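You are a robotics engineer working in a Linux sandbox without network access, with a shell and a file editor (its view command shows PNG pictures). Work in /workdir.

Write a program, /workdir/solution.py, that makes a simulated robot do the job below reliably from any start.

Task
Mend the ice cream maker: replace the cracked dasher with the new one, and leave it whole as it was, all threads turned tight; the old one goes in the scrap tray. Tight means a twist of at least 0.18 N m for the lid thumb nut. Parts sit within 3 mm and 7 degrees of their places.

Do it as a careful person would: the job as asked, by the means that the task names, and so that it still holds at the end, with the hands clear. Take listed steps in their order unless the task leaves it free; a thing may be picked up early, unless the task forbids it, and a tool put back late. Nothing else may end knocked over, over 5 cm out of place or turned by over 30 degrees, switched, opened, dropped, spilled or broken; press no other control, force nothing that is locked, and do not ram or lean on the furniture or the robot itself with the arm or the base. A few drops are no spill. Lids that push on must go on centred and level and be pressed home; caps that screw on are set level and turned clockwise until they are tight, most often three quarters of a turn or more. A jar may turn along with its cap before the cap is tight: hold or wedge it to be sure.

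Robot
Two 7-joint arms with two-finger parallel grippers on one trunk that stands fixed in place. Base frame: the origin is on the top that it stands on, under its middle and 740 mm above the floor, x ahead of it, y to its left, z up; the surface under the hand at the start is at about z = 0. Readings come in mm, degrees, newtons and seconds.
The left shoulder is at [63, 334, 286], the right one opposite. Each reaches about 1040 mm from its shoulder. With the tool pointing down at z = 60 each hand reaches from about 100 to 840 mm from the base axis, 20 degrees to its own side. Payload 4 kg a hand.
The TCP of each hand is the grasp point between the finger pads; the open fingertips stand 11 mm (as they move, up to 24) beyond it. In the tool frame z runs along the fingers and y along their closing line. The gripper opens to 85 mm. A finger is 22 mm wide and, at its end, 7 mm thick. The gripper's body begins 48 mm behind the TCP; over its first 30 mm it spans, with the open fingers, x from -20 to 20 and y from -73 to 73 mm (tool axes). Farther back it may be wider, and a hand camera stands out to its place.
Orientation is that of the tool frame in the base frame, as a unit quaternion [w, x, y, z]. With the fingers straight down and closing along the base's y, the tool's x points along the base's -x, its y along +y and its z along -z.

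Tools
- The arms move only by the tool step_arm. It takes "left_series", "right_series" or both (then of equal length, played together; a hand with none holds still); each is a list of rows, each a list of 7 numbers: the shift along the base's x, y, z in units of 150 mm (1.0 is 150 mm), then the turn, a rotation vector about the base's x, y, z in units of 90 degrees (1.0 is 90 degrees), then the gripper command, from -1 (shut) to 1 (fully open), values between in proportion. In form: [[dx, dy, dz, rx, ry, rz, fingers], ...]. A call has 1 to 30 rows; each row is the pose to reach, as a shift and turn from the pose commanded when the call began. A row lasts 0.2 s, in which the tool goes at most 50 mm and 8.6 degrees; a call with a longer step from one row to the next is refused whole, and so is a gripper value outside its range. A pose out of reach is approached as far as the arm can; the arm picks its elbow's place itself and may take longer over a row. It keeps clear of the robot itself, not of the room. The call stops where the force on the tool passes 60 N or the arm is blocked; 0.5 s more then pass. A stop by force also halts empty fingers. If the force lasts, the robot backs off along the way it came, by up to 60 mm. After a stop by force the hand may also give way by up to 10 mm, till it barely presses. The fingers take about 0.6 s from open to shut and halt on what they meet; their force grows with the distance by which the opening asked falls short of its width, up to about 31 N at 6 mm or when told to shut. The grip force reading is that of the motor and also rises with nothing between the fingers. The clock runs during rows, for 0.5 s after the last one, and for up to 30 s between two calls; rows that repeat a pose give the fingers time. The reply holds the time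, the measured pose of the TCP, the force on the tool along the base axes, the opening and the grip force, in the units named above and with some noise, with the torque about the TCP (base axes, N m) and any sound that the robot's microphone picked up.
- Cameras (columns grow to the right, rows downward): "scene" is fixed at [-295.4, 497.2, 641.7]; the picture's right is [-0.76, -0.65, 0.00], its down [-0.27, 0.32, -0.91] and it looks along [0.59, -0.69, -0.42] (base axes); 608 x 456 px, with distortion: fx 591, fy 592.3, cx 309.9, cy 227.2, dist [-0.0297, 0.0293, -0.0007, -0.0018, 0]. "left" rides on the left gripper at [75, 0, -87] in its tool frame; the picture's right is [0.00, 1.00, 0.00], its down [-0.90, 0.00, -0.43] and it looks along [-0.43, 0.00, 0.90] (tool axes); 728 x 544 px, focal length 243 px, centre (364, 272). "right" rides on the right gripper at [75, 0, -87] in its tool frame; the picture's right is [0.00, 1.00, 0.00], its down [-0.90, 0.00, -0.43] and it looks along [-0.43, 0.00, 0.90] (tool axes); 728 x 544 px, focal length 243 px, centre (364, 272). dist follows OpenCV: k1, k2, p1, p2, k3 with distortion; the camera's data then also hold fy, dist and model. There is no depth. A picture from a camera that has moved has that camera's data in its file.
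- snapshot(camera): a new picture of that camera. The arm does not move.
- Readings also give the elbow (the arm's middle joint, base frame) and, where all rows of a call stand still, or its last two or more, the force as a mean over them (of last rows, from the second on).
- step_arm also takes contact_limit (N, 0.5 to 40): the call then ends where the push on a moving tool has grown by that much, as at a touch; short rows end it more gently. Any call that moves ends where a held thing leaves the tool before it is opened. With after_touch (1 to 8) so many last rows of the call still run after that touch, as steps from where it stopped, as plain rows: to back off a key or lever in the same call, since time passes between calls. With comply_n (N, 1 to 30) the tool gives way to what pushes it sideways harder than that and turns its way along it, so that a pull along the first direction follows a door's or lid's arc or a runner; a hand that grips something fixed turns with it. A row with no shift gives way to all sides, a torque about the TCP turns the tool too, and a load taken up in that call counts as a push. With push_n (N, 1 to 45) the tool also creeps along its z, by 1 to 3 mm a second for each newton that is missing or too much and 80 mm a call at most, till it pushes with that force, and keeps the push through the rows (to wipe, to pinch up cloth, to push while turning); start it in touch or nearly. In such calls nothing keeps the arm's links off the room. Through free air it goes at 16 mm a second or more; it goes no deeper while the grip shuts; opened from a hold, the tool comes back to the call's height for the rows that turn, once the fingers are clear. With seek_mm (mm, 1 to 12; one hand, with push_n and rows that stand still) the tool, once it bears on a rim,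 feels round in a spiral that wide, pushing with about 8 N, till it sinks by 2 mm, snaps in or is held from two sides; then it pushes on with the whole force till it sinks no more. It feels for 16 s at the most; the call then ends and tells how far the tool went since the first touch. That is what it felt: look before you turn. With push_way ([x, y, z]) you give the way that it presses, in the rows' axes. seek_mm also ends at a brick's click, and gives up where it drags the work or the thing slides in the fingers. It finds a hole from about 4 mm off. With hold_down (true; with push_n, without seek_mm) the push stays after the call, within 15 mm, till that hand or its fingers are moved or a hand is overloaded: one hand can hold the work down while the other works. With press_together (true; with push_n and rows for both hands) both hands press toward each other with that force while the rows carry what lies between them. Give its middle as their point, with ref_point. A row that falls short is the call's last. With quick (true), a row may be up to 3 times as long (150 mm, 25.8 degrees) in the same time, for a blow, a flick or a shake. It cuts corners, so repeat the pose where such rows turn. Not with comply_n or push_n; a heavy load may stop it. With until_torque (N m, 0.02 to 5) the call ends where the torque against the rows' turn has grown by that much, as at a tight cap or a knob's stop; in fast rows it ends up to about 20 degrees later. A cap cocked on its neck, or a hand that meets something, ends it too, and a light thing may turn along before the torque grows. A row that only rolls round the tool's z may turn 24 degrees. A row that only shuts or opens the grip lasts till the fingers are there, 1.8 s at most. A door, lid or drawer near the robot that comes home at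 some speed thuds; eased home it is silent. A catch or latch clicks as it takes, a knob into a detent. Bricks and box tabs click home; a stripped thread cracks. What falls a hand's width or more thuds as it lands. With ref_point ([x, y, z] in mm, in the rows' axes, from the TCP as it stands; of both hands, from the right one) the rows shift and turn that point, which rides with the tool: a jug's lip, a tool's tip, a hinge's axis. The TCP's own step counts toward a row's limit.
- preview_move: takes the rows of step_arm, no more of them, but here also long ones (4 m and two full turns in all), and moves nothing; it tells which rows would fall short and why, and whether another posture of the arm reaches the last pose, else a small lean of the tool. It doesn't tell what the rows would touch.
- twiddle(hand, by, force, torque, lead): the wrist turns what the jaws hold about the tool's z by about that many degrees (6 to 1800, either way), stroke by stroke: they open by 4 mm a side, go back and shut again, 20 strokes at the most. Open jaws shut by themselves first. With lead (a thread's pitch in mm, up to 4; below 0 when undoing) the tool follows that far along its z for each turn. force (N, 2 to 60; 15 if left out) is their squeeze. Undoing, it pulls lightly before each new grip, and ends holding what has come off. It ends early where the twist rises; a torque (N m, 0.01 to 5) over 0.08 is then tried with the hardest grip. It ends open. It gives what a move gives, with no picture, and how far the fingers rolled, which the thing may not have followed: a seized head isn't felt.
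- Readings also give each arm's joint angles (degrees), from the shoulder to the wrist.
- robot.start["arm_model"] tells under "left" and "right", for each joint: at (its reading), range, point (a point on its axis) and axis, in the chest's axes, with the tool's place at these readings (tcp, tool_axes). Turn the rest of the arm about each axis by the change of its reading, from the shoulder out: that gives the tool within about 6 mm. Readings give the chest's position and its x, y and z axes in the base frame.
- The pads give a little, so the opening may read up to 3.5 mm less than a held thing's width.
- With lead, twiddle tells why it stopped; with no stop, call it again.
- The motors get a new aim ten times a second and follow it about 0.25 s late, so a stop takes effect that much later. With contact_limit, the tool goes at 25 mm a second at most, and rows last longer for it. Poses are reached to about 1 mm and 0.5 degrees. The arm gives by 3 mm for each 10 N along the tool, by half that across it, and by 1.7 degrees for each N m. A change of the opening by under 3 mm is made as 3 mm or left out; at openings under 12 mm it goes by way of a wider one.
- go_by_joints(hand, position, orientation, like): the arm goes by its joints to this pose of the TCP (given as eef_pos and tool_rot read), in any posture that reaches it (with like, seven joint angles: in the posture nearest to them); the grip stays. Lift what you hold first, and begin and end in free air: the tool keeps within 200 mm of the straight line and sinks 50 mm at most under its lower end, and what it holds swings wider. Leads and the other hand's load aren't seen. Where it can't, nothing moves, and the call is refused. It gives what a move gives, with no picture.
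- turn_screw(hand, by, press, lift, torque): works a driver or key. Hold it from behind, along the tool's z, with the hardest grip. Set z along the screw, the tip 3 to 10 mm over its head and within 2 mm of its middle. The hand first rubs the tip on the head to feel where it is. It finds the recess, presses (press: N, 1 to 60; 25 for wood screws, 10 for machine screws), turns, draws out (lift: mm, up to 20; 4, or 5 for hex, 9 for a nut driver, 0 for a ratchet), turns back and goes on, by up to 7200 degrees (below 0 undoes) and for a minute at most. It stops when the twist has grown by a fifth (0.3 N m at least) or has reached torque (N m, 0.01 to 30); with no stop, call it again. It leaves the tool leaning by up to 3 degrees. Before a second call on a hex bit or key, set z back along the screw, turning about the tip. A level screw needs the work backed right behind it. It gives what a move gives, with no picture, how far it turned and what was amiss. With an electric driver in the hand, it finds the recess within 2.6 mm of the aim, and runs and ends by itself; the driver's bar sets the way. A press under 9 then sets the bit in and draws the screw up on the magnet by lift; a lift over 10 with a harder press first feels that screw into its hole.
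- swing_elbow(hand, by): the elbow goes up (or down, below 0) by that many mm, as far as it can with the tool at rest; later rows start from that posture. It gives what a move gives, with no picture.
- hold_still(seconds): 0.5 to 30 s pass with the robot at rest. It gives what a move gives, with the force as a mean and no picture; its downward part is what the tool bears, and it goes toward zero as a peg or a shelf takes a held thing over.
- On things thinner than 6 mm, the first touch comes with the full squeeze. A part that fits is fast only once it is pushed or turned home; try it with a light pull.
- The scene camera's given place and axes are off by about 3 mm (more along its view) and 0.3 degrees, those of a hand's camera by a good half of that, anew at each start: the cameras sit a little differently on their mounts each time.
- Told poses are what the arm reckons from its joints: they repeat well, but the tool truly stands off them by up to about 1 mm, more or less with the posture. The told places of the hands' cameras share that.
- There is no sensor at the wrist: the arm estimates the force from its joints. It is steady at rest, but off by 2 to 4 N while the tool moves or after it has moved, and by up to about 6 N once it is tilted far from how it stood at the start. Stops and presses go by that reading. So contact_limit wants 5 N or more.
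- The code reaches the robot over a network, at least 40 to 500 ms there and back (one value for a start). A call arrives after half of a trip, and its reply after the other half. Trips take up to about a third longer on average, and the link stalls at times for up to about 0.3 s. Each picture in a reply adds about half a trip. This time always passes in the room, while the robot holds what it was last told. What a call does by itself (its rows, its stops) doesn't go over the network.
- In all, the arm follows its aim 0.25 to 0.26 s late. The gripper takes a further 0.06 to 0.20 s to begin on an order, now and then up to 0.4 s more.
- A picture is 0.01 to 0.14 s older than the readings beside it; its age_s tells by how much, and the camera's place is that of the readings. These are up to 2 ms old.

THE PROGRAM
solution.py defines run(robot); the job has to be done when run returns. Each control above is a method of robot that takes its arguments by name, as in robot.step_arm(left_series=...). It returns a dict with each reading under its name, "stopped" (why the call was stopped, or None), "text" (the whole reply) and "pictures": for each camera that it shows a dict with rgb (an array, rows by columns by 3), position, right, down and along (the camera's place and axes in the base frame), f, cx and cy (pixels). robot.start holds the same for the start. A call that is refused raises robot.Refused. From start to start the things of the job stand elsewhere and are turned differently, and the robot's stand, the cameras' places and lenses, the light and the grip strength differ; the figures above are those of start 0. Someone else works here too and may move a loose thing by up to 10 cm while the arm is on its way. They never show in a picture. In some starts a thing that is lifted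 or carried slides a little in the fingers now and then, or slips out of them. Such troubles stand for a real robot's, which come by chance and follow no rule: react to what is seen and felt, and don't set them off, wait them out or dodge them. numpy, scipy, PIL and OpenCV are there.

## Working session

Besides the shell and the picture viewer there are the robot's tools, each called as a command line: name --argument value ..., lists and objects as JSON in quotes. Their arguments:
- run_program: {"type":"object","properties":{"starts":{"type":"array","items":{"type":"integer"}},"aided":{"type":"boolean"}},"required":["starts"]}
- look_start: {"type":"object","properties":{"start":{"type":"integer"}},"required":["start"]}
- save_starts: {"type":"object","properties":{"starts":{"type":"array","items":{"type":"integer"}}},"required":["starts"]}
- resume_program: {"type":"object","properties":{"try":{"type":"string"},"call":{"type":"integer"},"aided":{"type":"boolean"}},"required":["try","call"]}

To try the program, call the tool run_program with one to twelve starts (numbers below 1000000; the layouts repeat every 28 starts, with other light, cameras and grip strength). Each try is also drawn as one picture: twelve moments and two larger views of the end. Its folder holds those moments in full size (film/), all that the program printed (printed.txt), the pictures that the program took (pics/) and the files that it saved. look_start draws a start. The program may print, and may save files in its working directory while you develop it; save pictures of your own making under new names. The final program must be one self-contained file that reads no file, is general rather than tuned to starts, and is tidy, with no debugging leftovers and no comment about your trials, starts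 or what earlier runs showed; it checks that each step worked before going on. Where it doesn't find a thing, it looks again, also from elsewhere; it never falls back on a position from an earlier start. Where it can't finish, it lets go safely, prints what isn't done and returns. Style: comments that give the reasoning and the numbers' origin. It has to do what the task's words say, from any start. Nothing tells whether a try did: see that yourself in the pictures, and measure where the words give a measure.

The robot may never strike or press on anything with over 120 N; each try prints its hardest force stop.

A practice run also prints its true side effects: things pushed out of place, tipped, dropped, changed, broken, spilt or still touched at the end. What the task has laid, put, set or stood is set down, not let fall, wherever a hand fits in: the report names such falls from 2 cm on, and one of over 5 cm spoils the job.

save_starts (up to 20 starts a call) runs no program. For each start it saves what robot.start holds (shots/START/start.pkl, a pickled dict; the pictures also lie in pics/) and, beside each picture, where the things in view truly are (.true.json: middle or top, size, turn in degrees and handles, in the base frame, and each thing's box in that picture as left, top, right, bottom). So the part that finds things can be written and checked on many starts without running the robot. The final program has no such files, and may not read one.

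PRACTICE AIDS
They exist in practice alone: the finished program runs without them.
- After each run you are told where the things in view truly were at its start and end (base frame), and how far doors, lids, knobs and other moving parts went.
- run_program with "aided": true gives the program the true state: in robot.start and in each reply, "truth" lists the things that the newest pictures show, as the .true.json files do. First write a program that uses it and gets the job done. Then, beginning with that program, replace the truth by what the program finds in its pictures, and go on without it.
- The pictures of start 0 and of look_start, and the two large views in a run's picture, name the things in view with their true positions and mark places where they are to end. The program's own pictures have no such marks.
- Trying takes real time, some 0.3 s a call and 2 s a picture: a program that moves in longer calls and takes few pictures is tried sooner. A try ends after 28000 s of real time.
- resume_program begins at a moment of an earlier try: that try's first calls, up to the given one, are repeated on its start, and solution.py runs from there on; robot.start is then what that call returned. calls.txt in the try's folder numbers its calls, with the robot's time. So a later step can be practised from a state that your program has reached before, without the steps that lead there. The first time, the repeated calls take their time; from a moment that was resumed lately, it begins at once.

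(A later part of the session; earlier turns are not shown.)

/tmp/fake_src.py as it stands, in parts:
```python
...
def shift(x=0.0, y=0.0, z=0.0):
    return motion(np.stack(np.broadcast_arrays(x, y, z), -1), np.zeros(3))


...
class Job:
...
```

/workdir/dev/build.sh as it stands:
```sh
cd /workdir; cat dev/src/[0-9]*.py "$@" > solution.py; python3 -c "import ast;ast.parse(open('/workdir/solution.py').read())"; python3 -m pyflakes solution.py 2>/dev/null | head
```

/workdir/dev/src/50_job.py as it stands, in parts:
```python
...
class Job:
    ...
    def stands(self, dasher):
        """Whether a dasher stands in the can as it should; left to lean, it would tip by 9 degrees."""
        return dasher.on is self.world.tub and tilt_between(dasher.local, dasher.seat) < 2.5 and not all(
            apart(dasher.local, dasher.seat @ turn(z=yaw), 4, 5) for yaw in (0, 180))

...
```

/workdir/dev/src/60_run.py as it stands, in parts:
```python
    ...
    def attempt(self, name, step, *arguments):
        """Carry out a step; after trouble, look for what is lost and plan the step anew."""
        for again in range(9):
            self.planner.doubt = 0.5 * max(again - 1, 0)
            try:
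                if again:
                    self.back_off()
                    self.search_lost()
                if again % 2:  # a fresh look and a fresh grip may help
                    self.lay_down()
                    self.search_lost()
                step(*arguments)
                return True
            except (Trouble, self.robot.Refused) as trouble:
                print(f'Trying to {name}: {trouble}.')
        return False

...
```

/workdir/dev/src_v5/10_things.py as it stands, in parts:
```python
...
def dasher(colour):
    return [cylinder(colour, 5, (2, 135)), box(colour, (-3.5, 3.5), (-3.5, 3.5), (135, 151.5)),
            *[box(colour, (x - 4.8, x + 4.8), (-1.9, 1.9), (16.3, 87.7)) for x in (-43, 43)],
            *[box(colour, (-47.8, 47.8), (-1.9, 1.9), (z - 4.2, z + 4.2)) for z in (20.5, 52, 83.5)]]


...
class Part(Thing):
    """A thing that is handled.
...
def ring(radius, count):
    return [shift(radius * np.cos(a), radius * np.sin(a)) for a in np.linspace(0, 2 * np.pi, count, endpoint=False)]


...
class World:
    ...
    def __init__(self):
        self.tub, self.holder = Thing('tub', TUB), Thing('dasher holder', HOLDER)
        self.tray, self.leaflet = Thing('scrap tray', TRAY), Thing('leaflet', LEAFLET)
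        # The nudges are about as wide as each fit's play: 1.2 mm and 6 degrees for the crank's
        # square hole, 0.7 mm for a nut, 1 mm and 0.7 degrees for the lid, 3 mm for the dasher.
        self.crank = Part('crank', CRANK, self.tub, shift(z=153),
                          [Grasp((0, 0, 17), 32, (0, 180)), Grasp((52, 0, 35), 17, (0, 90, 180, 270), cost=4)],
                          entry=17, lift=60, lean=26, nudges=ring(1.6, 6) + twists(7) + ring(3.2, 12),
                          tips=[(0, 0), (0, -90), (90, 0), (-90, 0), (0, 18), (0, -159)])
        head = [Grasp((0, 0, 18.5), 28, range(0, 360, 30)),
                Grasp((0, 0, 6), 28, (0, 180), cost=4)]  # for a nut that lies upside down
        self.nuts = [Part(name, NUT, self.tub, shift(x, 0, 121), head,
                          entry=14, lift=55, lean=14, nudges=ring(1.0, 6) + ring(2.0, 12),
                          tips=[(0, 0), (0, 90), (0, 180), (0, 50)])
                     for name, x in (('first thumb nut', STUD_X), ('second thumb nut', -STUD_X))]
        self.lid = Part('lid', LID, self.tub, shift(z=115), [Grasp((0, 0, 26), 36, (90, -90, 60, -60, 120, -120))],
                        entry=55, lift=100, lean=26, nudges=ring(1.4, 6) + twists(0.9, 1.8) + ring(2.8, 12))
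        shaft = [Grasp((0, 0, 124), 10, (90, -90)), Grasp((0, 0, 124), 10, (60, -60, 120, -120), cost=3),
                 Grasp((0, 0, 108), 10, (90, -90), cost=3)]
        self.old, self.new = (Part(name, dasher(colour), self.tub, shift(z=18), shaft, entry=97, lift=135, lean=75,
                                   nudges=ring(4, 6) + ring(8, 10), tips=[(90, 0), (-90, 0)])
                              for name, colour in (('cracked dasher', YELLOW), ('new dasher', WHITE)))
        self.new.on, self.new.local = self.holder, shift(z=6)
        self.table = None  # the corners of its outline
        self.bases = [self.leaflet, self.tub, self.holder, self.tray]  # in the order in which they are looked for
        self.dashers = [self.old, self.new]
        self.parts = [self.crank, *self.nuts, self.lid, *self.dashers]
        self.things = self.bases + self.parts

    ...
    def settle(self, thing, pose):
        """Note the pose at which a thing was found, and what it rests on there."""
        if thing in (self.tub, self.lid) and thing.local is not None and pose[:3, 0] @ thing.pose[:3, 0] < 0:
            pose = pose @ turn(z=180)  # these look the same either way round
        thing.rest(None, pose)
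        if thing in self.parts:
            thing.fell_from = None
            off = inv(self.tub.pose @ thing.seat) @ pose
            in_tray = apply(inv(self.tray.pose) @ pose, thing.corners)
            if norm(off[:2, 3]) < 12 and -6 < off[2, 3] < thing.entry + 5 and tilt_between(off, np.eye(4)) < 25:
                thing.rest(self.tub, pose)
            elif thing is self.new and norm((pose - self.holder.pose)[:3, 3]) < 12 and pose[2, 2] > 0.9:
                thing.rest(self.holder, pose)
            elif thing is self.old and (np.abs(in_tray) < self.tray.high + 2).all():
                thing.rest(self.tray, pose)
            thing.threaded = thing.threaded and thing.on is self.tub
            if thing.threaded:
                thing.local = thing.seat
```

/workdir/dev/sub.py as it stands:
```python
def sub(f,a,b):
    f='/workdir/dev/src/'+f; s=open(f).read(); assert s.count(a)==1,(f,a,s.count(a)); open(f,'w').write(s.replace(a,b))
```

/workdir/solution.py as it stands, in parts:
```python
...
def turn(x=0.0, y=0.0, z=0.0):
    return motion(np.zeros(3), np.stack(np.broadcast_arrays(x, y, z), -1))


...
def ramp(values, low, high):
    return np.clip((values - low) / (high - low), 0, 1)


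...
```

```bash
cd /workdir/dev && python3 - <<'P'
from sub import sub
sub('10_things.py', '''            pose = pose @ turn(z=180)  # these look the same either way round
''','''            pose = pose @ turn(z=180)  # these look the same either way round
        if thing in self.nuts:  # it is round, so its x may be taken to point down as in its stances
            pose = pose @ turn(z=np.degrees(np.arctan2(-pose[2, 1], -pose[2, 0])))
''')
sub('10_things.py', "nudges=ring(1.0, 6) + ring(2.0, 12),", "nudges=ring(1, 6) + ring(2, 12) + ring(3, 18),")
sub('50_job.py', "dasher.seat @ turn(z=yaw), 4, 5)", "dasher.seat @ turn(z=yaw), 4, 4)")
sub('60_run.py', '''        for again in range(9):
            self.planner.doubt = 0.5 * max(again - 1, 0)
''','''        for again in range(12):
            self.planner.doubt = 3.5 * ramp(again, 1, 8)
''')
P
cd /workdir; bash dev/build.sh; awk 'length>120' solution.py; cat dev/fakedrop.py; (bash dev/dropall.sh 1 > /tmp/drop.txt 2>&1 &) ; sleep 560; cat /tmp/a.txt /tmp/b.txt | cut -c1-200
```

```text
"""parts lying about after a fall: can the planner get them to their places?"""
import traceback
src=open('/workdir/dev/fake.py').read(); exec(src[:src.index("if __name__")])
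def drop(n,rng):
    r=Fake(n); r.lay=layout(n); j=r.job=Job(r); w=j.world; r.step='x'; j.survey(); out=[]
    j.tighten=lambda arm,nut: setattr(nut,'wound',1100); j.search_lost=lambda: [setattr(p,'lost',False) for p in w.parts]
    for p in w.parts: p.rest(None,shift(3000,3000)); p.threaded=False
    for part,step in((w.nuts[0],j.screw_on),(w.crank,j.crown),(w.new,j.stand),(w.old,j.scrap),(w.lid,lambda l:j.fit(l,[0]))):
        for rep in range(2):
            k=rng.integers(len(part.stances))
            while True:
                c=w.tub.pose[:2,3]+rng.normal(0,170,2); P=shift(*c)@turn(z=rng.uniform(0,360))@part.stances[k]; pts=apply(P,part.points)
                if insets(pts,w.table).min()>10 and c[0]>60 and min(t.distance(pts).min() for t in w.bases+[TRUNK])>3 and (inv(w.leaflet.pose)@P)[1,3]<60: break
            if part in(w.crank,w.lid): w.new.rest(w.tub,w.tub.pose@w.new.seat)
            part.rest(None,P); part.threaded=False; r.part=part; cnt=[0]; tr=[]
            la=Job.lay_aside
            def lay(p,*g): cnt[0]+=1; la(j,p,*g)
            j.shove=lambda p:(cnt.__setitem__(0,cnt[0]+100),Job.shove(j,p)); j.lay_aside=lay; ok=False
            for again in range(4):
                j.planner.doubt=.5*max(again-1,0)
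                try:
                    if again: j.back_off()
                    if again%2: j.lay_down()
                    step(part); ok=True; break
                except Trouble as t: tr.append(str(t)[:32]+(' '+'<'.join(f.name for f in traceback.extract_tb(t.__traceback__)[::-1][3:6]) if 'free' in str(t) else ''))
            near=min(w.bases+[TRUNK],key=lambda t:t.distance(pts).min())
            out.append('%s%d:%d'%(part.name[:4],k,cnt[0])+(' @%.0f,%.0f,%.0f'%(*P[:2,3],yaw_of(P@inv(part.stances[k]))) if not tr else '\n     %s %s at %s yaw %.0f, %s %.0f %s\n    '%('ok' if ok else 'FAIL',part.name,P[:2,3].round(),yaw_of(P@inv(part.stances[k])),near.name,near.distance(pts).min(),sorted(set(tr)))))
            for a in j.arms: a.load=None
            j.back_off()
            for p in w.parts: p.rest(None,shift(3000,3000)); p.threaded=False
    print(n,*[o for o in out if int(o.split(':')[1].split()[0])>2 or '\n' in o],r.warn,flush=True)
for n in map(int,sys.argv[2:]): drop(n,np.random.default_rng([int(sys.argv[1]),n]))
0 cran2:2020
     FAIL crank at [166. -62.] yaw 48, tub 30 ['neither hand can bring the crank']
     crac0:101 @349,-13,-77 []
2 cran5:3 @435,-235,152 new 1:101 @478,296,168 []
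1 cran1:103 @480,-404,162 lid0:101 @125,-63,-74 []
3 crac0:101 @125,109,1 []
5 cran3:203 @283,-314,63 crac1:101 @131,-162,-180 []
7 []
9 firs2:3 @333,46,-40 crac1:101 @146,-46,-59 []
11 firs0:404
     FAIL first thumb nut at [ 467. -400.] yaw 9, tub 12 ['neither hand can lay the first t']
     cran2:203 @523,-450,59 cran3:103 @176,-373,-51 []
13 cran2:707
     FAIL crank at [  66. -128.] yaw -27, tub 41 ['neither hand can lay the crank a']
     []
15 new 1:203 @369,-42,-174 crac1:101 @432,-64,136 []
```

```bash
cd /workdir; cat > dev/x4.py <<'P'
_steps = Job.steps
def steps(self):
    s = _steps(self); w = self.world
    sh = lambda p: ('shove ' + p.name, self.shove, p)
    return [s[0], s[1], sh(w.crank), s[2], sh(w.nuts[0]), s[3], s[4], sh(w.lid), ('aside', self.lay_aside, w.old), sh(w.old), s[5]]
Job.steps = steps
P
sleep 420; cat /tmp/drop.txt | tail -32; pgrep -f fakedrop; bash dev/build.sh dev/log.py dev/x4.py
```

```text
5441
5446
```

run_program --starts '[100,96]' --aided true

```text
start 100: the program ran to its end; ended at 468 s after 178 calls; force stops 0; side effects: none; picture: runs/050_start100/film.png
truly, at the start (base frame, mm): ice cream tub middle [240.0, -137.0, 68.0], turned -80.0 degrees; new dasher middle [241.0, -328.0, 82.0], turned -107.0 degrees; ice cream lid middle [240.0, -137.0, 134.0], turned -80.0 degrees; ice cream crank middle [244.0, -159.0, 176.0], turned -80.0 degrees; lid thumb nut middle [225.0, -50.0, 132.0], turned -80.0 degrees; lid thumb nut middle [255.0, -223.0, 132.0], turned -80.0 degrees; cracked dasher middle [240.0, -137.0, 94.0], turned -80.0 degrees; scrap top [465.0, 196.0, 4.0], turned -107.0 degrees; ice cream leaflet middle [531.0, -175.0, 133.0], turned -72.0 degrees; scrap tray middle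 [465.0, 196.0, 15.0], turned -107.0 degrees; dasher holder middle [241.0, -328.0, 11.0], turned -107.0 degrees
truly, at the end (base frame, mm): ice cream tub middle [240.0, -137.0, 68.0], turned -80.0 degrees; new dasher middle [241.0, -328.0, 82.0], turned -107.0 degrees; ice cream lid middle [595.0, -516.0, 19.0], turned -177.0 degrees; ice cream crank middle [196.0, 32.0, 23.0], turned -128.0 degrees; lid thumb nut middle [280.0, 150.0, 11.0], turned -98.0 degrees; lid thumb nut middle [306.0, 26.0, 11.0], turned -76.0 degrees; cracked dasher middle [240.0, -137.0, 94.0], turned -80.0 degrees; scrap top [465.0, 196.0, 4.0], turned -107.0 degrees; scrap tray middle [465.0, 196.0, 15.0], turned -107.0 degrees
Trying to aside: neither hand can lay the cracked dasher aside.
Trying to aside: neither hand can lay the cracked dasher aside.
Trying to aside: neither hand can lay the cracked dasher aside.
Trying to aside: neither hand can lay the cracked dasher aside.
Trying to aside: neither hand can lay the cracked dasher aside.
Trying to aside: neither hand can lay the cracked dasher aside.
Trying to aside: neither hand can lay the cracked dasher aside.
Trying to aside: neither hand can lay the cracked dasher aside.
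Trying to aside: neither hand can lay the cracked dasher aside.
Trying to aside: neither hand can lay the cracked dasher aside.
Trying to aside: neither hand can lay the cracked dasher aside.
Trying to aside: neither hand can lay the cracked dasher aside.
Not done: aside; shove cracked dasher; lay the cracked dasher in the scrap tray.
t 467.6

start 96: the program ran to its end; ended at 469 s after 182 calls; force stops 0; side effects: none; picture: runs/050_start96/film.png
truly, at the start (base frame, mm): ice cream tub middle [283.0, -307.0, 68.0], turned -159.0 degrees; new dasher middle [144.0, -518.0, 82.0], turned -88.0 degrees; ice cream lid middle [283.0, -307.0, 134.0], turned -159.0 degrees; ice cream crank middle [262.0, -315.0, 176.0], turned -159.0 degrees; lid thumb nut middle [365.0, -275.0, 132.0], turned -159.0 degrees; lid thumb nut middle [201.0, -338.0, 132.0], turned -159.0 degrees; cracked dasher middle [283.0, -307.0, 94.0], turned -159.0 degrees; scrap top [278.0, -69.0, 4.0], turned -97.0 degrees; ice cream leaflet middle [588.0, -205.0, 133.0], turned -82.0 degrees; dasher holder middle [144.0, -518.0, 11.0], turned -88.0 degrees; scrap tray middle [278.0, -69.0, 15.0], turned -97.0 degrees
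truly, at the end (base frame, mm): ice cream tub middle [283.0, -307.0, 68.0], turned -159.0 degrees; new dasher middle [144.0, -518.0, 82.0], turned -88.0 degrees; ice cream lid middle [371.0, -660.0, 19.0], turned 180.0 degrees; ice cream crank middle [415.0, -396.0, 23.0], turned 173.0 degrees; lid thumb nut middle [401.0, -510.0, 11.0], turned 151.0 degrees; lid thumb nut middle [397.0, -175.0, 11.0], turned -119.0 degrees; cracked dasher middle [283.0, -307.0, 94.0], turned -158.0 degrees; scrap top [278.0, -69.0, 4.0], turned -97.0 degrees; dasher holder middle [144.0, -518.0, 11.0], turned -88.0 degrees
Trying to aside: neither hand can lay the cracked dasher aside.
Trying to aside: neither hand can lay the cracked dasher aside.
Trying to aside: neither hand can lay the cracked dasher aside.
Trying to aside: neither hand can lay the cracked dasher aside.
Trying to aside: neither hand can lay the cracked dasher aside.
Trying to aside: neither hand can lay the cracked dasher aside.
Trying to aside: neither hand can lay the cracked dasher aside.
Trying to aside: neither hand can lay the cracked dasher aside.
Trying to aside: neither hand can lay the cracked dasher aside.
Trying to aside: neither hand can lay the cracked dasher aside.
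Trying to aside: neither hand can lay the cracked dasher aside.
Trying to aside: neither hand can lay the cracked dasher aside.
Not done: aside; shove cracked dasher; lay the cracked dasher in the scrap tray.
t 468.9
```

```bash
cd /workdir; grep "shove<\|find [clf][^e]" runs/050_start100/log.txt | sed 's/thumb //g; s/   */ /g; s/ q \[[^]]*\]//' | cut -c1-150; cat /tmp/drop.txt | tail -32; cd dev; python3 - <<'P'
from sub import sub
sub('10_things.py', '''        self.old, self.new = (Part(name, dasher(colour), self.tub, shift(z=18), shaft, entry=97, lift=135, lean=75,
                                   nudges=ring(4, 6) + ring(8, 10), tips=[(90, 0), (-90, 0)])
''','''        lying = [(90, 0), (-90, 0), (82, 0), (-82, 0)]  # fingers that reach past the shaft need it a little raised
        self.old, self.new = (Part(name, dasher(colour), self.tub, shift(z=18), shaft, entry=97, lift=135, lean=75,
                                   nudges=ring(4, 6) + ring(8, 10), tips=lying)
''')
P
cd ..; bash dev/build.sh dev/log.py dev/x4.py
```

```text
 28 96.3 r feel<shove<step2 [136.4 60.1 26.7] [ 0. 0. -119.9] f [-0.3 -0.4 0.1] tz 0.05 gap 0.0
 29 98.8 r shove<step2<attempt [177.9 42.8 26.9] [ -0.2 -0. -119.9] f [0.6 0.1 0.2] tz 0.24 gap 0.0
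 30 99.6 r shove<step2<attempt [174. 44.8 27. ] [ 0. 0. -119.9] f [ 1.5 0.2 -1.4] tz 0.2 gap 0.0
 31 100.7 r shove<step2<attempt [173.9 44. 110.3] [ -0.1 0.1 -119.9] f [ 0.6 -0.2 0.8] tz -0.04 gap 0.0
 find crank 0.82 [210.9 49.2 -0. ] true-est [-1.2 0.5 1.5] yaw -128/-127.6 tilt 0/0.0
 find crank 0.85 [210.5 50.1 0. ] true-est [-0.9 -0.3 1.5] yaw -128/-127.4 tilt 0/0.0
 86 238.2 r feel<shove<step2 [310.3 97.1 27.1] [ -0. -0.1 -135.2] f [ 0.7 -0.1 -1.6] tz 0.11 gap 0.0
 87 240.7 r shove<step2<attempt [309.6 51.8 27.2] [ -0. -0.1 -135.1] f [ 0. 0.5 -0.6] tz -0.09 gap 0.0
 88 241.5 r shove<step2<attempt [310. 56.6 26.4] [ -0. -0.1 -135.2] f [0.4 1.3 0.4] tz -0.03 gap 0.0
 89 242.5 r shove<step2<attempt [310.3 56.5 87.5] [ -0.1 0. -135.2] f [ 0.2 -0.7 -0.5] tz -0.06 gap 0.0
 find first nut 0.89 [296.4 27.9 6.9] true-est [ 2.2 -0.2 -2.3] yaw -76/-12.9 tilt 0/50.0
 find first nut 0.88 [306.1 26.3 -0. ] true-est [-0.1 -0.3 1. ] yaw -76/68.2 tilt 0/0.0
163 422.0 r feel<shove<step2 [ 514.2 -606. 26.8] [ -0.1 0.2 150. ] f [-0.1 -0.6 -0.9] tz 0.08 gap 0.0
164 424.6 r shove<step2<attempt [ 546.4 -573.6 26.9] [ 0.1 0.1 150.1] f [ 0. -0.3 -0.7] tz 0.17 gap 0.0
165 425.3 r shove<step2<attempt [ 542.6 -576.4 26.7] [ -0.1 0.2 150. ] f [-0.3 1.4 -0.8] tz 0.25 gap 0.0
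166 427.0 r shove<step2<attempt [ 542.7 -577. 103.9] [ 0.1 0.1 150. ] f [ 0.2 -0.7 -1.4] tz 0.0 gap 0.0
 find lid 0.82 [ 593.7 -516.1 -0. ] true-est [1.3 0.1 0. ] yaw -177/3.6 tilt 0/0.0
 find lid 0.81 [ 594.6 -515.8 0. ] true-est [ 0.4 -0.2 0. ] yaw -177/-176.5 tilt 0/0.0
18 []
20 crac1:909
     ok cracked dasher at [883. 398.] yaw -172, scrap tray 135 ['neither hand can bring the crack']
     ['LIMIT x right j[4]', 'LIMIT x right j[]']
22 firs0:404
     FAIL first thumb nut at [ 133. -187.] yaw -140, tub 4 ['neither hand can lay the first t']
24 firs1:3 @405,-274,-16 []
26 []
1 cran1:103 @480,-404,162 lid0:101 @125,-63,-74 []
3 crac0:101 @125,109,1 []
5 cran3:203 @283,-314,63 crac1:101 @131,-162,-180 []
7 []
9 firs2:3 @333,46,-40 crac1:101 @146,-46,-59 []
11 firs0:404
     FAIL first thumb nut at [ 467. -400.] yaw 9, tub 12 ['neither hand can lay the first t']
     cran2:203 @523,-450,59 cran3:103 @176,-373,-51 []
13 cran2:707
     FAIL crank at [  66. -128.] yaw -27, tub 41 ['neither hand can lay the crank a']
15 new 1:203 @369,-42,-174 crac1:101 @432,-64,136 []
17 firs2:3 @328,-32,-17 cran2:406
     ok crank at [ 329. -328.] yaw 111, tub 24 ['neither hand can bring the crank']
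19 ['LIMIT x left j[6]']
21 crac0:303 @803,234,149 []
23 cran3:606
     FAIL crank at [ 159. -165.] yaw 91, tub 11 ['neither hand can lay the crank a']
25 firs2:3 @311,-114,-73 firs1:204 @173,-110,-159 cran1:404
     FAIL crank at [ 188. -302.] yaw -37, tub 22 ['neither hand can lay the crank a']
     new 0:1
     ok new dasher at [200. 268.] yaw -13, scrap tray 15 ['the right arm has no free way bring<insert<fit']
     crac0:2020
     FAIL cracked dasher at [ 62. -89.] yaw 21, tub 37 ['neither hand can bring the crack']
27 new 1:101 @253,-72,-104 ['LIMIT x left j[4]', 'LIMIT x left j[]', 'LIMIT x left j[4 6]']
```

run_program --starts '[100,96]' --aided true

```text
start 100: the program ran to its end; ended at 609 s after 237 calls; force stops 0; side effects: none; picture: runs/051_start100/film.png
truly, at the start (base frame, mm): ice cream tub middle [240.0, -137.0, 68.0], turned -80.0 degrees; new dasher middle [241.0, -328.0, 82.0], turned -107.0 degrees; ice cream lid middle [240.0, -137.0, 134.0], turned -80.0 degrees; ice cream crank middle [244.0, -159.0, 176.0], turned -80.0 degrees; lid thumb nut middle [225.0, -50.0, 132.0], turned -80.0 degrees; lid thumb nut middle [255.0, -223.0, 132.0], turned -80.0 degrees; cracked dasher middle [240.0, -137.0, 94.0], turned -80.0 degrees; scrap top [465.0, 196.0, 4.0], turned -107.0 degrees; ice cream leaflet middle [531.0, -175.0, 133.0], turned -72.0 degrees; scrap tray middle [465.0, 196.0, 15.0], turned -107.0 degrees; dasher holder middle [241.0, -328.0, 11.0], turned -107.0 degrees
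truly, at the end (base frame, mm): ice cream tub middle [240.0, -137.0, 68.0], turned -80.0 degrees; ice cream lid middle [574.0, -528.0, 19.0], turned 180.0 degrees; ice cream crank middle [196.0, 32.0, 23.0], turned -126.0 degrees; lid thumb nut middle [281.0, 151.0, 11.0], turned -100.0 degrees; lid thumb nut middle [314.0, 16.0, 11.0], turned -62.0 degrees; cracked dasher middle [466.0, 195.0, 9.0], turned -17.0 degrees; scrap top [465.0, 196.0, 4.0], turned -107.0 degrees; scrap tray middle [465.0, 196.0, 15.0], turned -107.0 degrees; ice cream leaflet middle [531.0, -175.0, 133.0], turned -72.0 degrees
t 608.6

start 96: the program ran to its end; ended at 600 s after 242 calls; force stops 0; side effects: none; picture: runs/051_start96/film.png
truly, at the start (base frame, mm): ice cream tub middle [283.0, -307.0, 68.0], turned -159.0 degrees; new dasher middle [144.0, -518.0, 82.0], turned -88.0 degrees; ice cream lid middle [283.0, -307.0, 134.0], turned -159.0 degrees; ice cream crank middle [262.0, -315.0, 176.0], turned -159.0 degrees; lid thumb nut middle [365.0, -275.0, 132.0], turned -159.0 degrees; lid thumb nut middle [201.0, -338.0, 132.0], turned -159.0 degrees; cracked dasher middle [283.0, -307.0, 94.0], turned -159.0 degrees; scrap top [278.0, -69.0, 4.0], turned -97.0 degrees; ice cream leaflet middle [588.0, -205.0, 133.0], turned -82.0 degrees; dasher holder middle [144.0, -518.0, 11.0], turned -88.0 degrees; scrap tray middle [278.0, -69.0, 15.0], turned -97.0 degrees
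truly, at the end (base frame, mm): ice cream tub middle [283.0, -307.0, 68.0], turned -159.0 degrees; new dasher middle [144.0, -518.0, 82.0], turned -88.0 degrees; ice cream lid middle [366.0, -661.0, 19.0], turned 180.0 degrees; ice cream crank middle [420.0, -399.0, 23.0], turned 162.0 degrees; lid thumb nut middle [400.0, -510.0, 11.0], turned 151.0 degrees; lid thumb nut middle [398.0, -123.0, 11.0], turned -122.0 degrees; cracked dasher middle [277.0, -68.0, 9.0], turned -7.0 degrees; scrap top [278.0, -69.0, 4.0], turned -97.0 degrees; scrap tray middle [278.0, -69.0, 15.0], turned -97.0 degrees; ice cream leaflet middle [588.0, -205.0, 133.0], turned -82.0 degrees
t 599.9
```

```bash
cd /workdir; bash dev/build.sh; awk 'length>120' solution.py; grep -n "truth\|pickle\|open(" solution.py; wc -l solution.py; md5sum solution.py; cp solution.py dev/final_a.py
```

```text
1611 solution.py
7f4ef9407dfe61b2ba73e4a939744d2d  solution.py
```

run_program --starts '[200,201,202,203,204,205,206,207,208,209,210,211]'

```text
start 200: the program ran to its end; ended at 734 s after 386 calls; force stops 0; side effects: none; picture: runs/052_start200/film.png
truly, at the start (base frame, mm): ice cream tub middle [232.0, -245.0, 68.0], turned -90.0 degrees; new dasher middle [362.0, -325.0, 82.0], turned -87.0 degrees; ice cream lid middle [232.0, -245.0, 134.0], turned -90.0 degrees; ice cream crank middle [231.0, -268.0, 176.0], turned -90.0 degrees; lid thumb nut middle [232.0, -157.0, 132.0], turned -90.0 degrees; lid thumb nut middle [231.0, -333.0, 132.0], turned -90.0 degrees; cracked dasher middle [232.0, -245.0, 94.0], turned -90.0 degrees; scrap top [253.0, 105.0, 4.0], turned -94.0 degrees; ice cream leaflet middle [599.0, -292.0, 133.0], turned -92.0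 degrees; dasher holder middle [362.0, -325.0, 11.0], turned -87.0 degrees; scrap tray middle [253.0, 105.0, 15.0], turned -94.0 degrees
truly, at the end (base frame, mm): ice cream tub middle [231.0, -245.0, 68.0], turned -91.0 degrees; new dasher middle [231.0, -244.0, 94.0], turned -91.0 degrees; ice cream lid middle [232.0, -245.0, 134.0], turned -91.0 degrees; ice cream crank middle [231.0, -268.0, 176.0], turned -91.0 degrees; lid thumb nut middle [232.0, -157.0, 131.0], turned -175.0 degrees; lid thumb nut middle [229.0, -333.0, 131.0], turned -115.0 degrees; cracked dasher middle [253.0, 105.0, 9.0], turned -4.0 degrees; scrap top [253.0, 105.0, 4.0], turned -94.0 degrees; dasher holder middle [362.0, -325.0, 11.0], turned -87.0 degrees; ice cream leaflet middle [599.0, -292.0, 133.0], turned -92.0 degrees; scrap tray middle [253.0, 105.0, 15.0], turned -94.0 degrees

start 201: the program ran to its end; ended at 936 s after 430 calls; force stops 0; side effects: none; picture: runs/052_start201/film.png
truly, at the start (base frame, mm): ice cream tub middle [294.0, -157.0, 68.0], turned -109.0 degrees; new dasher middle [337.0, -387.0, 82.0], turned -129.0 degrees; ice cream lid middle [294.0, -157.0, 134.0], turned -109.0 degrees; ice cream crank middle [287.0, -179.0, 176.0], turned -109.0 degrees; lid thumb nut middle [322.0, -74.0, 132.0], turned -109.0 degrees; lid thumb nut middle [266.0, -241.0, 132.0], turned -109.0 degrees; cracked dasher middle [294.0, -157.0, 94.0], turned -109.0 degrees; scrap top [277.0, 136.0, 4.0], turned -56.0 degrees; dasher holder middle [337.0, -387.0, 11.0], turned -129.0 degrees; ice cream leaflet middle [588.0, -165.0, 133.0], turned -103.0 degrees; scrap tray middle [277.0, 136.0, 15.0], turned -56.0 degrees
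truly, at the end (base frame, mm): ice cream tub middle [294.0, -158.0, 68.0], turned -109.0 degrees; new dasher middle [295.0, -158.0, 94.0], turned -109.0 degrees; ice cream lid middle [295.0, -158.0, 134.0], turned -109.0 degrees; ice cream crank middle [288.0, -179.0, 176.0], turned -109.0 degrees; lid thumb nut middle [323.0, -74.0, 131.0], turned -163.0 degrees; lid thumb nut middle [266.0, -241.0, 131.0], turned -130.0 degrees; cracked dasher middle [277.0, 135.0, 9.0], turned 33.0 degrees; scrap top [277.0, 136.0, 4.0], turned -56.0 degrees; ice cream leaflet middle [588.0, -165.0, 133.0], turned -103.0 degrees; dasher holder middle [337.0, -387.0, 11.0], turned -129.0 degrees; scrap tray middle [277.0, 136.0, 15.0], turned -56.0 degrees
Trying to put on the lid: the lid slipped out of the fingers.

start 202: the program ran to its end; ended at 742 s after 405 calls; force stops 0; side effects: none; picture: runs/052_start202/film.png
truly, at the start (base frame, mm): ice cream tub middle [263.0, -194.0, 68.0], turned -127.0 degrees; new dasher middle [242.0, -398.0, 82.0], turned -115.0 degrees; ice cream lid middle [263.0, -194.0, 134.0], turned -127.0 degrees; ice cream crank middle [249.0, -212.0, 176.0], turned -127.0 degrees; lid thumb nut middle [315.0, -123.0, 132.0], turned -127.0 degrees; lid thumb nut middle [210.0, -264.0, 132.0], turned -127.0 degrees; cracked dasher middle [263.0, -194.0, 94.0], turned -127.0 degrees; scrap top [291.0, 178.0, 4.0], turned -65.0 degrees; ice cream leaflet middle [538.0, -245.0, 133.0], turned -101.0 degrees; dasher holder middle [242.0, -398.0, 11.0], turned -115.0 degrees; scrap tray middle [291.0, 178.0, 15.0], turned -65.0 degrees
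truly, at the end (base frame, mm): ice cream tub middle [263.0, -194.0, 68.0], turned -127.0 degrees; new dasher middle [263.0, -194.0, 94.0], turned -127.0 degrees; ice cream lid middle [264.0, -194.0, 134.0], turned -126.0 degrees; ice cream crank middle [250.0, -213.0, 176.0], turned -127.0 degrees; lid thumb nut middle [315.0, -123.0, 131.0], turned 170.0 degrees; lid thumb nut middle [211.0, -265.0, 131.0], turned 139.0 degrees; cracked dasher middle [293.0, 176.0, 9.0], turned -156.0 degrees; scrap top [291.0, 178.0, 4.0], turned -65.0 degrees; ice cream leaflet middle [538.0, -245.0, 133.0], turned -101.0 degrees; dasher holder middle [242.0, -398.0, 11.0], turned -115.0 degrees

start 203: the program ran to its end; ended at 909 s after 460 calls; force stops 0; side effects: none; picture: runs/052_start203/film.png
truly, at the start (base frame, mm): ice cream tub middle [409.0, 186.0, 68.0], turned -174.0 degrees; new dasher middle [278.0, 35.0, 82.0], turned -177.0 degrees; ice cream lid middle [409.0, 186.0, 134.0], turned -174.0 degrees; ice cream crank middle [386.0, 184.0, 176.0], turned -174.0 degrees; lid thumb nut middle [497.0, 195.0, 132.0], turned -174.0 degrees; lid thumb nut middle [321.0, 177.0, 132.0], turned -174.0 degrees; cracked dasher middle [409.0, 186.0, 94.0], turned -174.0 degrees; scrap top [531.0, -22.0, 4.0], turned -162.0 degrees; dasher holder middle [278.0, 35.0, 11.0], turned -177.0 degrees; scrap tray middle [531.0, -22.0, 15.0], turned -162.0 degrees; ice cream leaflet middle [550.0, -277.0, 133.0], turned 171.0 degrees
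truly, at the end (base frame, mm): ice cream tub middle [409.0, 186.0, 68.0], turned -175.0 degrees; new dasher middle [410.0, 186.0, 94.0], turned -174.0 degrees; ice cream lid middle [410.0, 186.0, 134.0], turned -175.0 degrees; ice cream crank middle [388.0, 184.0, 176.0], turned -174.0 degrees; lid thumb nut middle [497.0, 194.0, 131.0], turned 105.0 degrees; lid thumb nut middle [321.0, 178.0, 131.0], turned -25.0 degrees; cracked dasher middle [530.0, -22.0, 9.0], turned -72.0 degrees; scrap top [531.0, -22.0, 4.0], turned -162.0 degrees; dasher holder middle [278.0, 35.0, 11.0], turned -177.0 degrees; scrap tray middle [531.0, -22.0, 15.0], turned -162.0 degrees; ice cream leaflet middle [550.0, -277.0, 133.0], turned 171.0 degrees
Trying to take off the first thumb nut: the first thumb nut slipped out of the fingers.

start 204: the program ran to its end; ended at 788 s after 382 calls; force stops 0; side effects: none; picture: runs/052_start204/film.png
truly, at the start (base frame, mm): ice cream tub middle [405.0, -223.0, 68.0], turned -92.0 degrees; new dasher middle [302.0, -470.0, 82.0], turned -62.0 degrees; ice cream lid middle [405.0, -223.0, 134.0], turned -92.0 degrees; ice cream crank middle [405.0, -246.0, 176.0], turned -92.0 degrees; lid thumb nut middle [408.0, -135.0, 132.0], turned -92.0 degrees; lid thumb nut middle [402.0, -311.0, 132.0], turned -92.0 degrees; cracked dasher middle [405.0, -223.0, 94.0], turned -92.0 degrees; scrap top [344.0, 12.0, 4.0], turned -92.0 degrees; scrap tray middle [344.0, 12.0, 15.0], turned -92.0 degrees; dasher holder middle [302.0, -470.0, 11.0], turned -62.0 degrees; ice cream leaflet middle [629.0, -208.0, 133.0], turned -86.0 degrees
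truly, at the end (base frame, mm): ice cream tub middle [405.0, -223.0, 68.0], turned -94.0 degrees; new dasher middle [405.0, -223.0, 94.0], turned -94.0 degrees; ice cream lid middle [404.0, -224.0, 134.0], turned -94.0 degrees; ice cream crank middle [403.0, -246.0, 176.0], turned -94.0 degrees; lid thumb nut middle [410.0, -136.0, 131.0], turned -120.0 degrees; lid thumb nut middle [400.0, -311.0, 131.0], turned -23.0 degrees; cracked dasher middle [344.0, 12.0, 9.0], turned -2.0 degrees; scrap top [344.0, 12.0, 4.0], turned -92.0 degrees; ice cream leaflet middle [629.0, -208.0, 133.0], turned -86.0 degrees; scrap tray middle [344.0, 12.0, 15.0], turned -92.0 degrees; dasher holder middle [301.0, -470.0, 11.0], turned -62.0 degrees

start 205: the program ran to its end; ended at 969 s after 429 calls; force stops 0; side effects: none; picture: runs/052_start205/film.png
truly, at the start (base frame, mm): ice cream tub middle [308.0, -78.0, 68.0], turned -113.0 degrees; new dasher middle [196.0, -417.0, 82.0], turned -110.0 degrees; ice cream lid middle [308.0, -78.0, 134.0], turned -113.0 degrees; ice cream crank middle [299.0, -99.0, 176.0], turned -113.0 degrees; lid thumb nut middle [342.0, 3.0, 132.0], turned -113.0 degrees; lid thumb nut middle [274.0, -160.0, 132.0], turned -113.0 degrees; cracked dasher middle [308.0, -78.0, 94.0], turned -113.0 degrees; scrap top [404.0, 193.0, 4.0], turned -107.0 degrees; ice cream leaflet middle [576.0, -170.0, 133.0], turned -102.0 degrees; scrap tray middle [404.0, 193.0, 15.0], turned -107.0 degrees
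truly, at the end (base frame, mm): ice cream tub middle [308.0, -78.0, 68.0], turned -114.0 degrees; new dasher middle [308.0, -78.0, 94.0], turned -114.0 degrees; ice cream lid middle [308.0, -78.0, 134.0], turned -114.0 degrees; ice cream crank middle [300.0, -99.0, 176.0], turned -113.0 degrees; lid thumb nut middle [344.0, 2.0, 131.0], turned -179.0 degrees; lid thumb nut middle [273.0, -159.0, 131.0], turned -158.0 degrees; cracked dasher middle [403.0, 193.0, 9.0], turned -17.0 degrees; scrap top [404.0, 193.0, 4.0], turned -107.0 degrees; ice cream leaflet middle [576.0, -170.0, 133.0], turned -102.0 degrees; scrap tray middle [404.0, 193.0, 15.0], turned -107.0 degrees; dasher holder middle [196.0, -417.0, 11.0], turned -110.0 degrees

start 206: the program ran to its end; ended at 941 s after 439 calls; force stops 0; side effects: none; picture: runs/052_start206/film.png
truly, at the start (base frame, mm): ice cream tub middle [439.0, -168.0, 68.0], turned -98.0 degrees; new dasher middle [451.0, -497.0, 82.0], turned -74.0 degrees; ice cream lid middle [439.0, -168.0, 134.0], turned -98.0 degrees; ice cream crank middle [436.0, -191.0, 176.0], turned -98.0 degrees; lid thumb nut middle [451.0, -81.0, 132.0], turned -98.0 degrees; lid thumb nut middle [427.0, -256.0, 132.0], turned -98.0 degrees; cracked dasher middle [439.0, -168.0, 94.0], turned -98.0 degrees; scrap top [245.0, 71.0, 4.0], turned -66.0 degrees; ice cream leaflet middle [629.0, 43.0, 133.0], turned -43.0 degrees; dasher holder middle [451.0, -497.0, 11.0], turned -74.0 degrees; scrap tray middle [245.0, 71.0, 15.0], turned -66.0 degrees
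truly, at the end (base frame, mm): ice cream tub middle [439.0, -169.0, 68.0], turned -98.0 degrees; new dasher middle [440.0, -169.0, 94.0], turned -98.0 degrees; ice cream lid middle [440.0, -169.0, 134.0], turned -98.0 degrees; ice cream crank middle [438.0, -191.0, 176.0], turned -98.0 degrees; lid thumb nut middle [451.0, -82.0, 131.0], turned -109.0 degrees; lid thumb nut middle [427.0, -256.0, 131.0], turned -112.0 degrees; cracked dasher middle [246.0, 69.0, 9.0], turned -156.0 degrees; scrap top [245.0, 71.0, 4.0], turned -66.0 degrees; ice cream leaflet middle [629.0, 43.0, 133.0], turned -43.0 degrees; scrap tray middle [245.0, 71.0, 15.0], turned -66.0 degrees; dasher holder middle [451.0, -497.0, 11.0], turned -74.0 degrees

start 207: the program ran to its end; ended at 999 s after 447 calls; force stops 0; side effects: none; picture: runs/052_start207/film.png
truly, at the start (base frame, mm): ice cream tub middle [369.0, -401.0, 68.0], turned -73.0 degrees; new dasher middle [106.0, -487.0, 82.0], turned -106.0 degrees; ice cream lid middle [369.0, -401.0, 134.0], turned -73.0 degrees; ice cream crank middle [376.0, -423.0, 176.0], turned -73.0 degrees; lid thumb nut middle [344.0, -317.0, 132.0], turned -73.0 degrees; lid thumb nut middle [395.0, -486.0, 132.0], turned -73.0 degrees; cracked dasher middle [369.0, -401.0, 94.0], turned -73.0 degrees; scrap top [337.0, -142.0, 4.0], turned 98.0 degrees; ice cream leaflet middle [631.0, -186.0, 133.0], turned -92.0 degrees; scrap tray middle [337.0, -142.0, 15.0], turned 98.0 degrees; dasher holder middle [106.0, -487.0, 11.0], turned -106.0 degrees
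truly, at the end (base frame, mm): ice cream tub middle [370.0, -401.0, 68.0], turned -74.0 degrees; new dasher middle [370.0, -401.0, 94.0], turned -74.0 degrees; ice cream lid middle [371.0, -402.0, 134.0], turned -73.0 degrees; ice cream crank middle [377.0, -423.0, 176.0], turned -74.0 degrees; lid thumb nut middle [345.0, -317.0, 131.0], turned -159.0 degrees; lid thumb nut middle [395.0, -486.0, 131.0], turned -92.0 degrees; cracked dasher middle [324.0, -147.0, 9.0], turned -143.0 degrees; scrap top [335.0, -142.0, 4.0], turned 98.0 degrees; dasher holder middle [106.0, -487.0, 11.0], turned -106.0 degrees; ice cream leaflet middle [631.0, -186.0, 133.0], turned -92.0 degrees; scrap tray middle [335.0, -142.0, 15.0], turned 98.0 degrees
Trying to put on the crank: the crank slipped out of the fingers.

start 208: the program ran to its end; ended at 802 s after 409 calls; force stops 0; side effects: none; picture: runs/052_start208/film.png
truly, at the start (base frame, mm): ice cream tub middle [283.0, -307.0, 68.0], turned -159.0 degrees; new dasher middle [144.0, -518.0, 82.0], turned -88.0 degrees; ice cream lid middle [283.0, -307.0, 134.0], turned -159.0 degrees; ice cream crank middle [262.0, -315.0, 176.0], turned -159.0 degrees; lid thumb nut middle [365.0, -275.0, 132.0], turned -159.0 degrees; lid thumb nut middle [201.0, -338.0, 132.0], turned -159.0 degrees; cracked dasher middle [283.0, -307.0, 94.0], turned -159.0 degrees; scrap top [278.0, -69.0, 4.0], turned -97.0 degrees; scrap tray middle [278.0, -69.0, 15.0], turned -97.0 degrees; ice cream leaflet middle [588.0, -205.0, 133.0], turned -82.0 degrees; dasher holder middle [144.0, -518.0, 11.0], turned -88.0 degrees
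truly, at the end (base frame, mm): ice cream tub middle [283.0, -307.0, 68.0], turned -159.0 degrees; new dasher middle [284.0, -307.0, 94.0], turned -159.0 degrees; ice cream lid middle [284.0, -308.0, 134.0], turned -159.0 degrees; ice cream crank middle [263.0, -315.0, 176.0], turned -159.0 degrees; lid thumb nut middle [366.0, -275.0, 131.0], turned 136.0 degrees; lid thumb nut middle [201.0, -338.0, 131.0], turned 88.0 degrees; cracked dasher middle [276.0, -68.0, 9.0], turned -7.0 degrees; scrap top [278.0, -69.0, 4.0], turned -97.0 degrees; scrap tray middle [278.0, -69.0, 15.0], turned -97.0 degrees; dasher holder middle [144.0, -518.0, 11.0], turned -88.0 degrees; ice cream leaflet middle [588.0, -205.0, 133.0], turned -82.0 degrees

start 209: the program ran to its end; ended at 816 s after 389 calls; force stops 0; side effects: none; picture: runs/052_start209/film.png
truly, at the start (base frame, mm): ice cream tub middle [223.0, -149.0, 68.0], turned -76.0 degrees; new dasher middle [236.0, -366.0, 82.0], turned -55.0 degrees; ice cream lid middle [223.0, -149.0, 134.0], turned -76.0 degrees; ice cream crank middle [229.0, -171.0, 176.0], turned -76.0 degrees; lid thumb nut middle [203.0, -64.0, 132.0], turned -76.0 degrees; lid thumb nut middle [244.0, -235.0, 132.0], turned -76.0 degrees; cracked dasher middle [223.0, -149.0, 94.0], turned -76.0 degrees; scrap top [325.0, 120.0, 4.0], turned -118.0 degrees; scrap tray middle [325.0, 120.0, 15.0], turned -118.0 degrees; dasher holder middle [236.0, -366.0, 11.0], turned -55.0 degrees; ice cream leaflet middle [628.0, -168.0, 133.0], turned -94.0 degrees
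truly, at the end (base frame, mm): ice cream tub middle [223.0, -149.0, 68.0], turned -76.0 degrees; new dasher middle [222.0, -148.0, 94.0], turned -76.0 degrees; ice cream lid middle [221.0, -148.0, 134.0], turned -76.0 degrees; ice cream crank middle [228.0, -170.0, 176.0], turned -76.0 degrees; lid thumb nut middle [201.0, -64.0, 131.0], turned -125.0 degrees; lid thumb nut middle [244.0, -234.0, 131.0], turned -116.0 degrees; cracked dasher middle [325.0, 123.0, 9.0], turned -28.0 degrees; dasher holder middle [236.0, -366.0, 11.0], turned -55.0 degrees; scrap tray middle [325.0, 120.0, 15.0], turned -118.0 degrees; ice cream leaflet middle [628.0, -168.0, 133.0], turned -94.0 degrees
Trying to take off the first thumb nut: the first thumb nut has moved.

start 210: the program ran to its end; ended at 744 s after 414 calls; force stops 0; side effects: none; picture: runs/052_start210/film.png
truly, at the start (base frame, mm): ice cream tub middle [365.0, -149.0, 68.0], turned -164.0 degrees; new dasher middle [335.0, -422.0, 82.0], turned -110.0 degrees; ice cream lid middle [365.0, -149.0, 134.0], turned -164.0 degrees; ice cream crank middle [343.0, -155.0, 176.0], turned -164.0 degrees; lid thumb nut middle [450.0, -125.0, 132.0], turned -164.0 degrees; lid thumb nut middle [281.0, -173.0, 132.0], turned -164.0 degrees; cracked dasher middle [365.0, -149.0, 94.0], turned -164.0 degrees; scrap top [410.0, 152.0, 4.0], turned -127.0 degrees; ice cream leaflet middle [617.0, -198.0, 133.0], turned -91.0 degrees; scrap tray middle [410.0, 152.0, 15.0], turned -127.0 degrees; dasher holder middle [335.0, -422.0, 11.0], turned -110.0 degrees
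truly, at the end (base frame, mm): ice cream tub middle [365.0, -148.0, 68.0], turned -164.0 degrees; new dasher middle [366.0, -148.0, 94.0], turned 15.0 degrees; ice cream lid middle [366.0, -148.0, 134.0], turned -164.0 degrees; ice cream crank middle [344.0, -154.0, 176.0], turned -164.0 degrees; lid thumb nut middle [450.0, -125.0, 131.0], turned 141.0 degrees; lid thumb nut middle [281.0, -172.0, 131.0], turned 131.0 degrees; cracked dasher middle [410.0, 151.0, 9.0], turned 143.0 degrees; scrap top [410.0, 152.0, 4.0], turned -127.0 degrees; ice cream leaflet middle [617.0, -198.0, 133.0], turned -91.0 degrees; dasher holder middle [336.0, -422.0, 11.0], turned -110.0 degrees; scrap tray middle [410.0, 152.0, 15.0], turned -127.0 degrees

start 211: the program ran to its end; ended at 789 s after 418 calls; force stops 0; side effects: none; picture: runs/052_start211/film.png
truly, at the start (base frame, mm): ice cream tub middle [246.0, -167.0, 68.0], turned -152.0 degrees; new dasher middle [390.0, -413.0, 82.0], turned -62.0 degrees; ice cream lid middle [246.0, -167.0, 134.0], turned -152.0 degrees; ice cream crank middle [226.0, -177.0, 176.0], turned -152.0 degrees; lid thumb nut middle [323.0, -125.0, 132.0], turned -152.0 degrees; lid thumb nut middle [168.0, -208.0, 132.0], turned -152.0 degrees; cracked dasher middle [246.0, -167.0, 94.0], turned -152.0 degrees; scrap top [521.0, 189.0, 4.0], turned -78.0 degrees; ice cream leaflet middle [633.0, -216.0, 133.0], turned -77.0 degrees; dasher holder middle [390.0, -413.0, 11.0], turned -62.0 degrees; scrap tray middle [521.0, 189.0, 15.0], turned -78.0 degrees
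truly, at the end (base frame, mm): ice cream tub middle [245.0, -167.0, 68.0], turned -152.0 degrees; new dasher middle [245.0, -167.0, 94.0], turned 28.0 degrees; ice cream lid middle [245.0, -166.0, 134.0], turned -152.0 degrees; ice cream crank middle [226.0, -177.0, 176.0], turned -152.0 degrees; lid thumb nut middle [323.0, -125.0, 131.0], turned -148.0 degrees; lid thumb nut middle [168.0, -208.0, 131.0], turned -79.0 degrees; cracked dasher middle [520.0, 189.0, 9.0], turned -168.0 degrees; scrap top [521.0, 189.0, 4.0], turned -78.0 degrees; dasher holder middle [390.0, -413.0, 11.0], turned -62.0 degrees; ice cream leaflet middle [633.0, -216.0, 133.0], turned -77.0 degrees
Trying to take off the lid: the lid slipped out of the fingers.
```

```bash
cd /workdir; ls runs/052_start207; python3 -c "
from PIL import Image
im=Image.open('runs/052_start207/film.png'); print(im.size); im.thumbnail((1300,1300)); im.save('dev/m1.png')"
```

```text
calls.txt
film
film.png
pics
printed.txt
solution.py
(1280, 1000)
```

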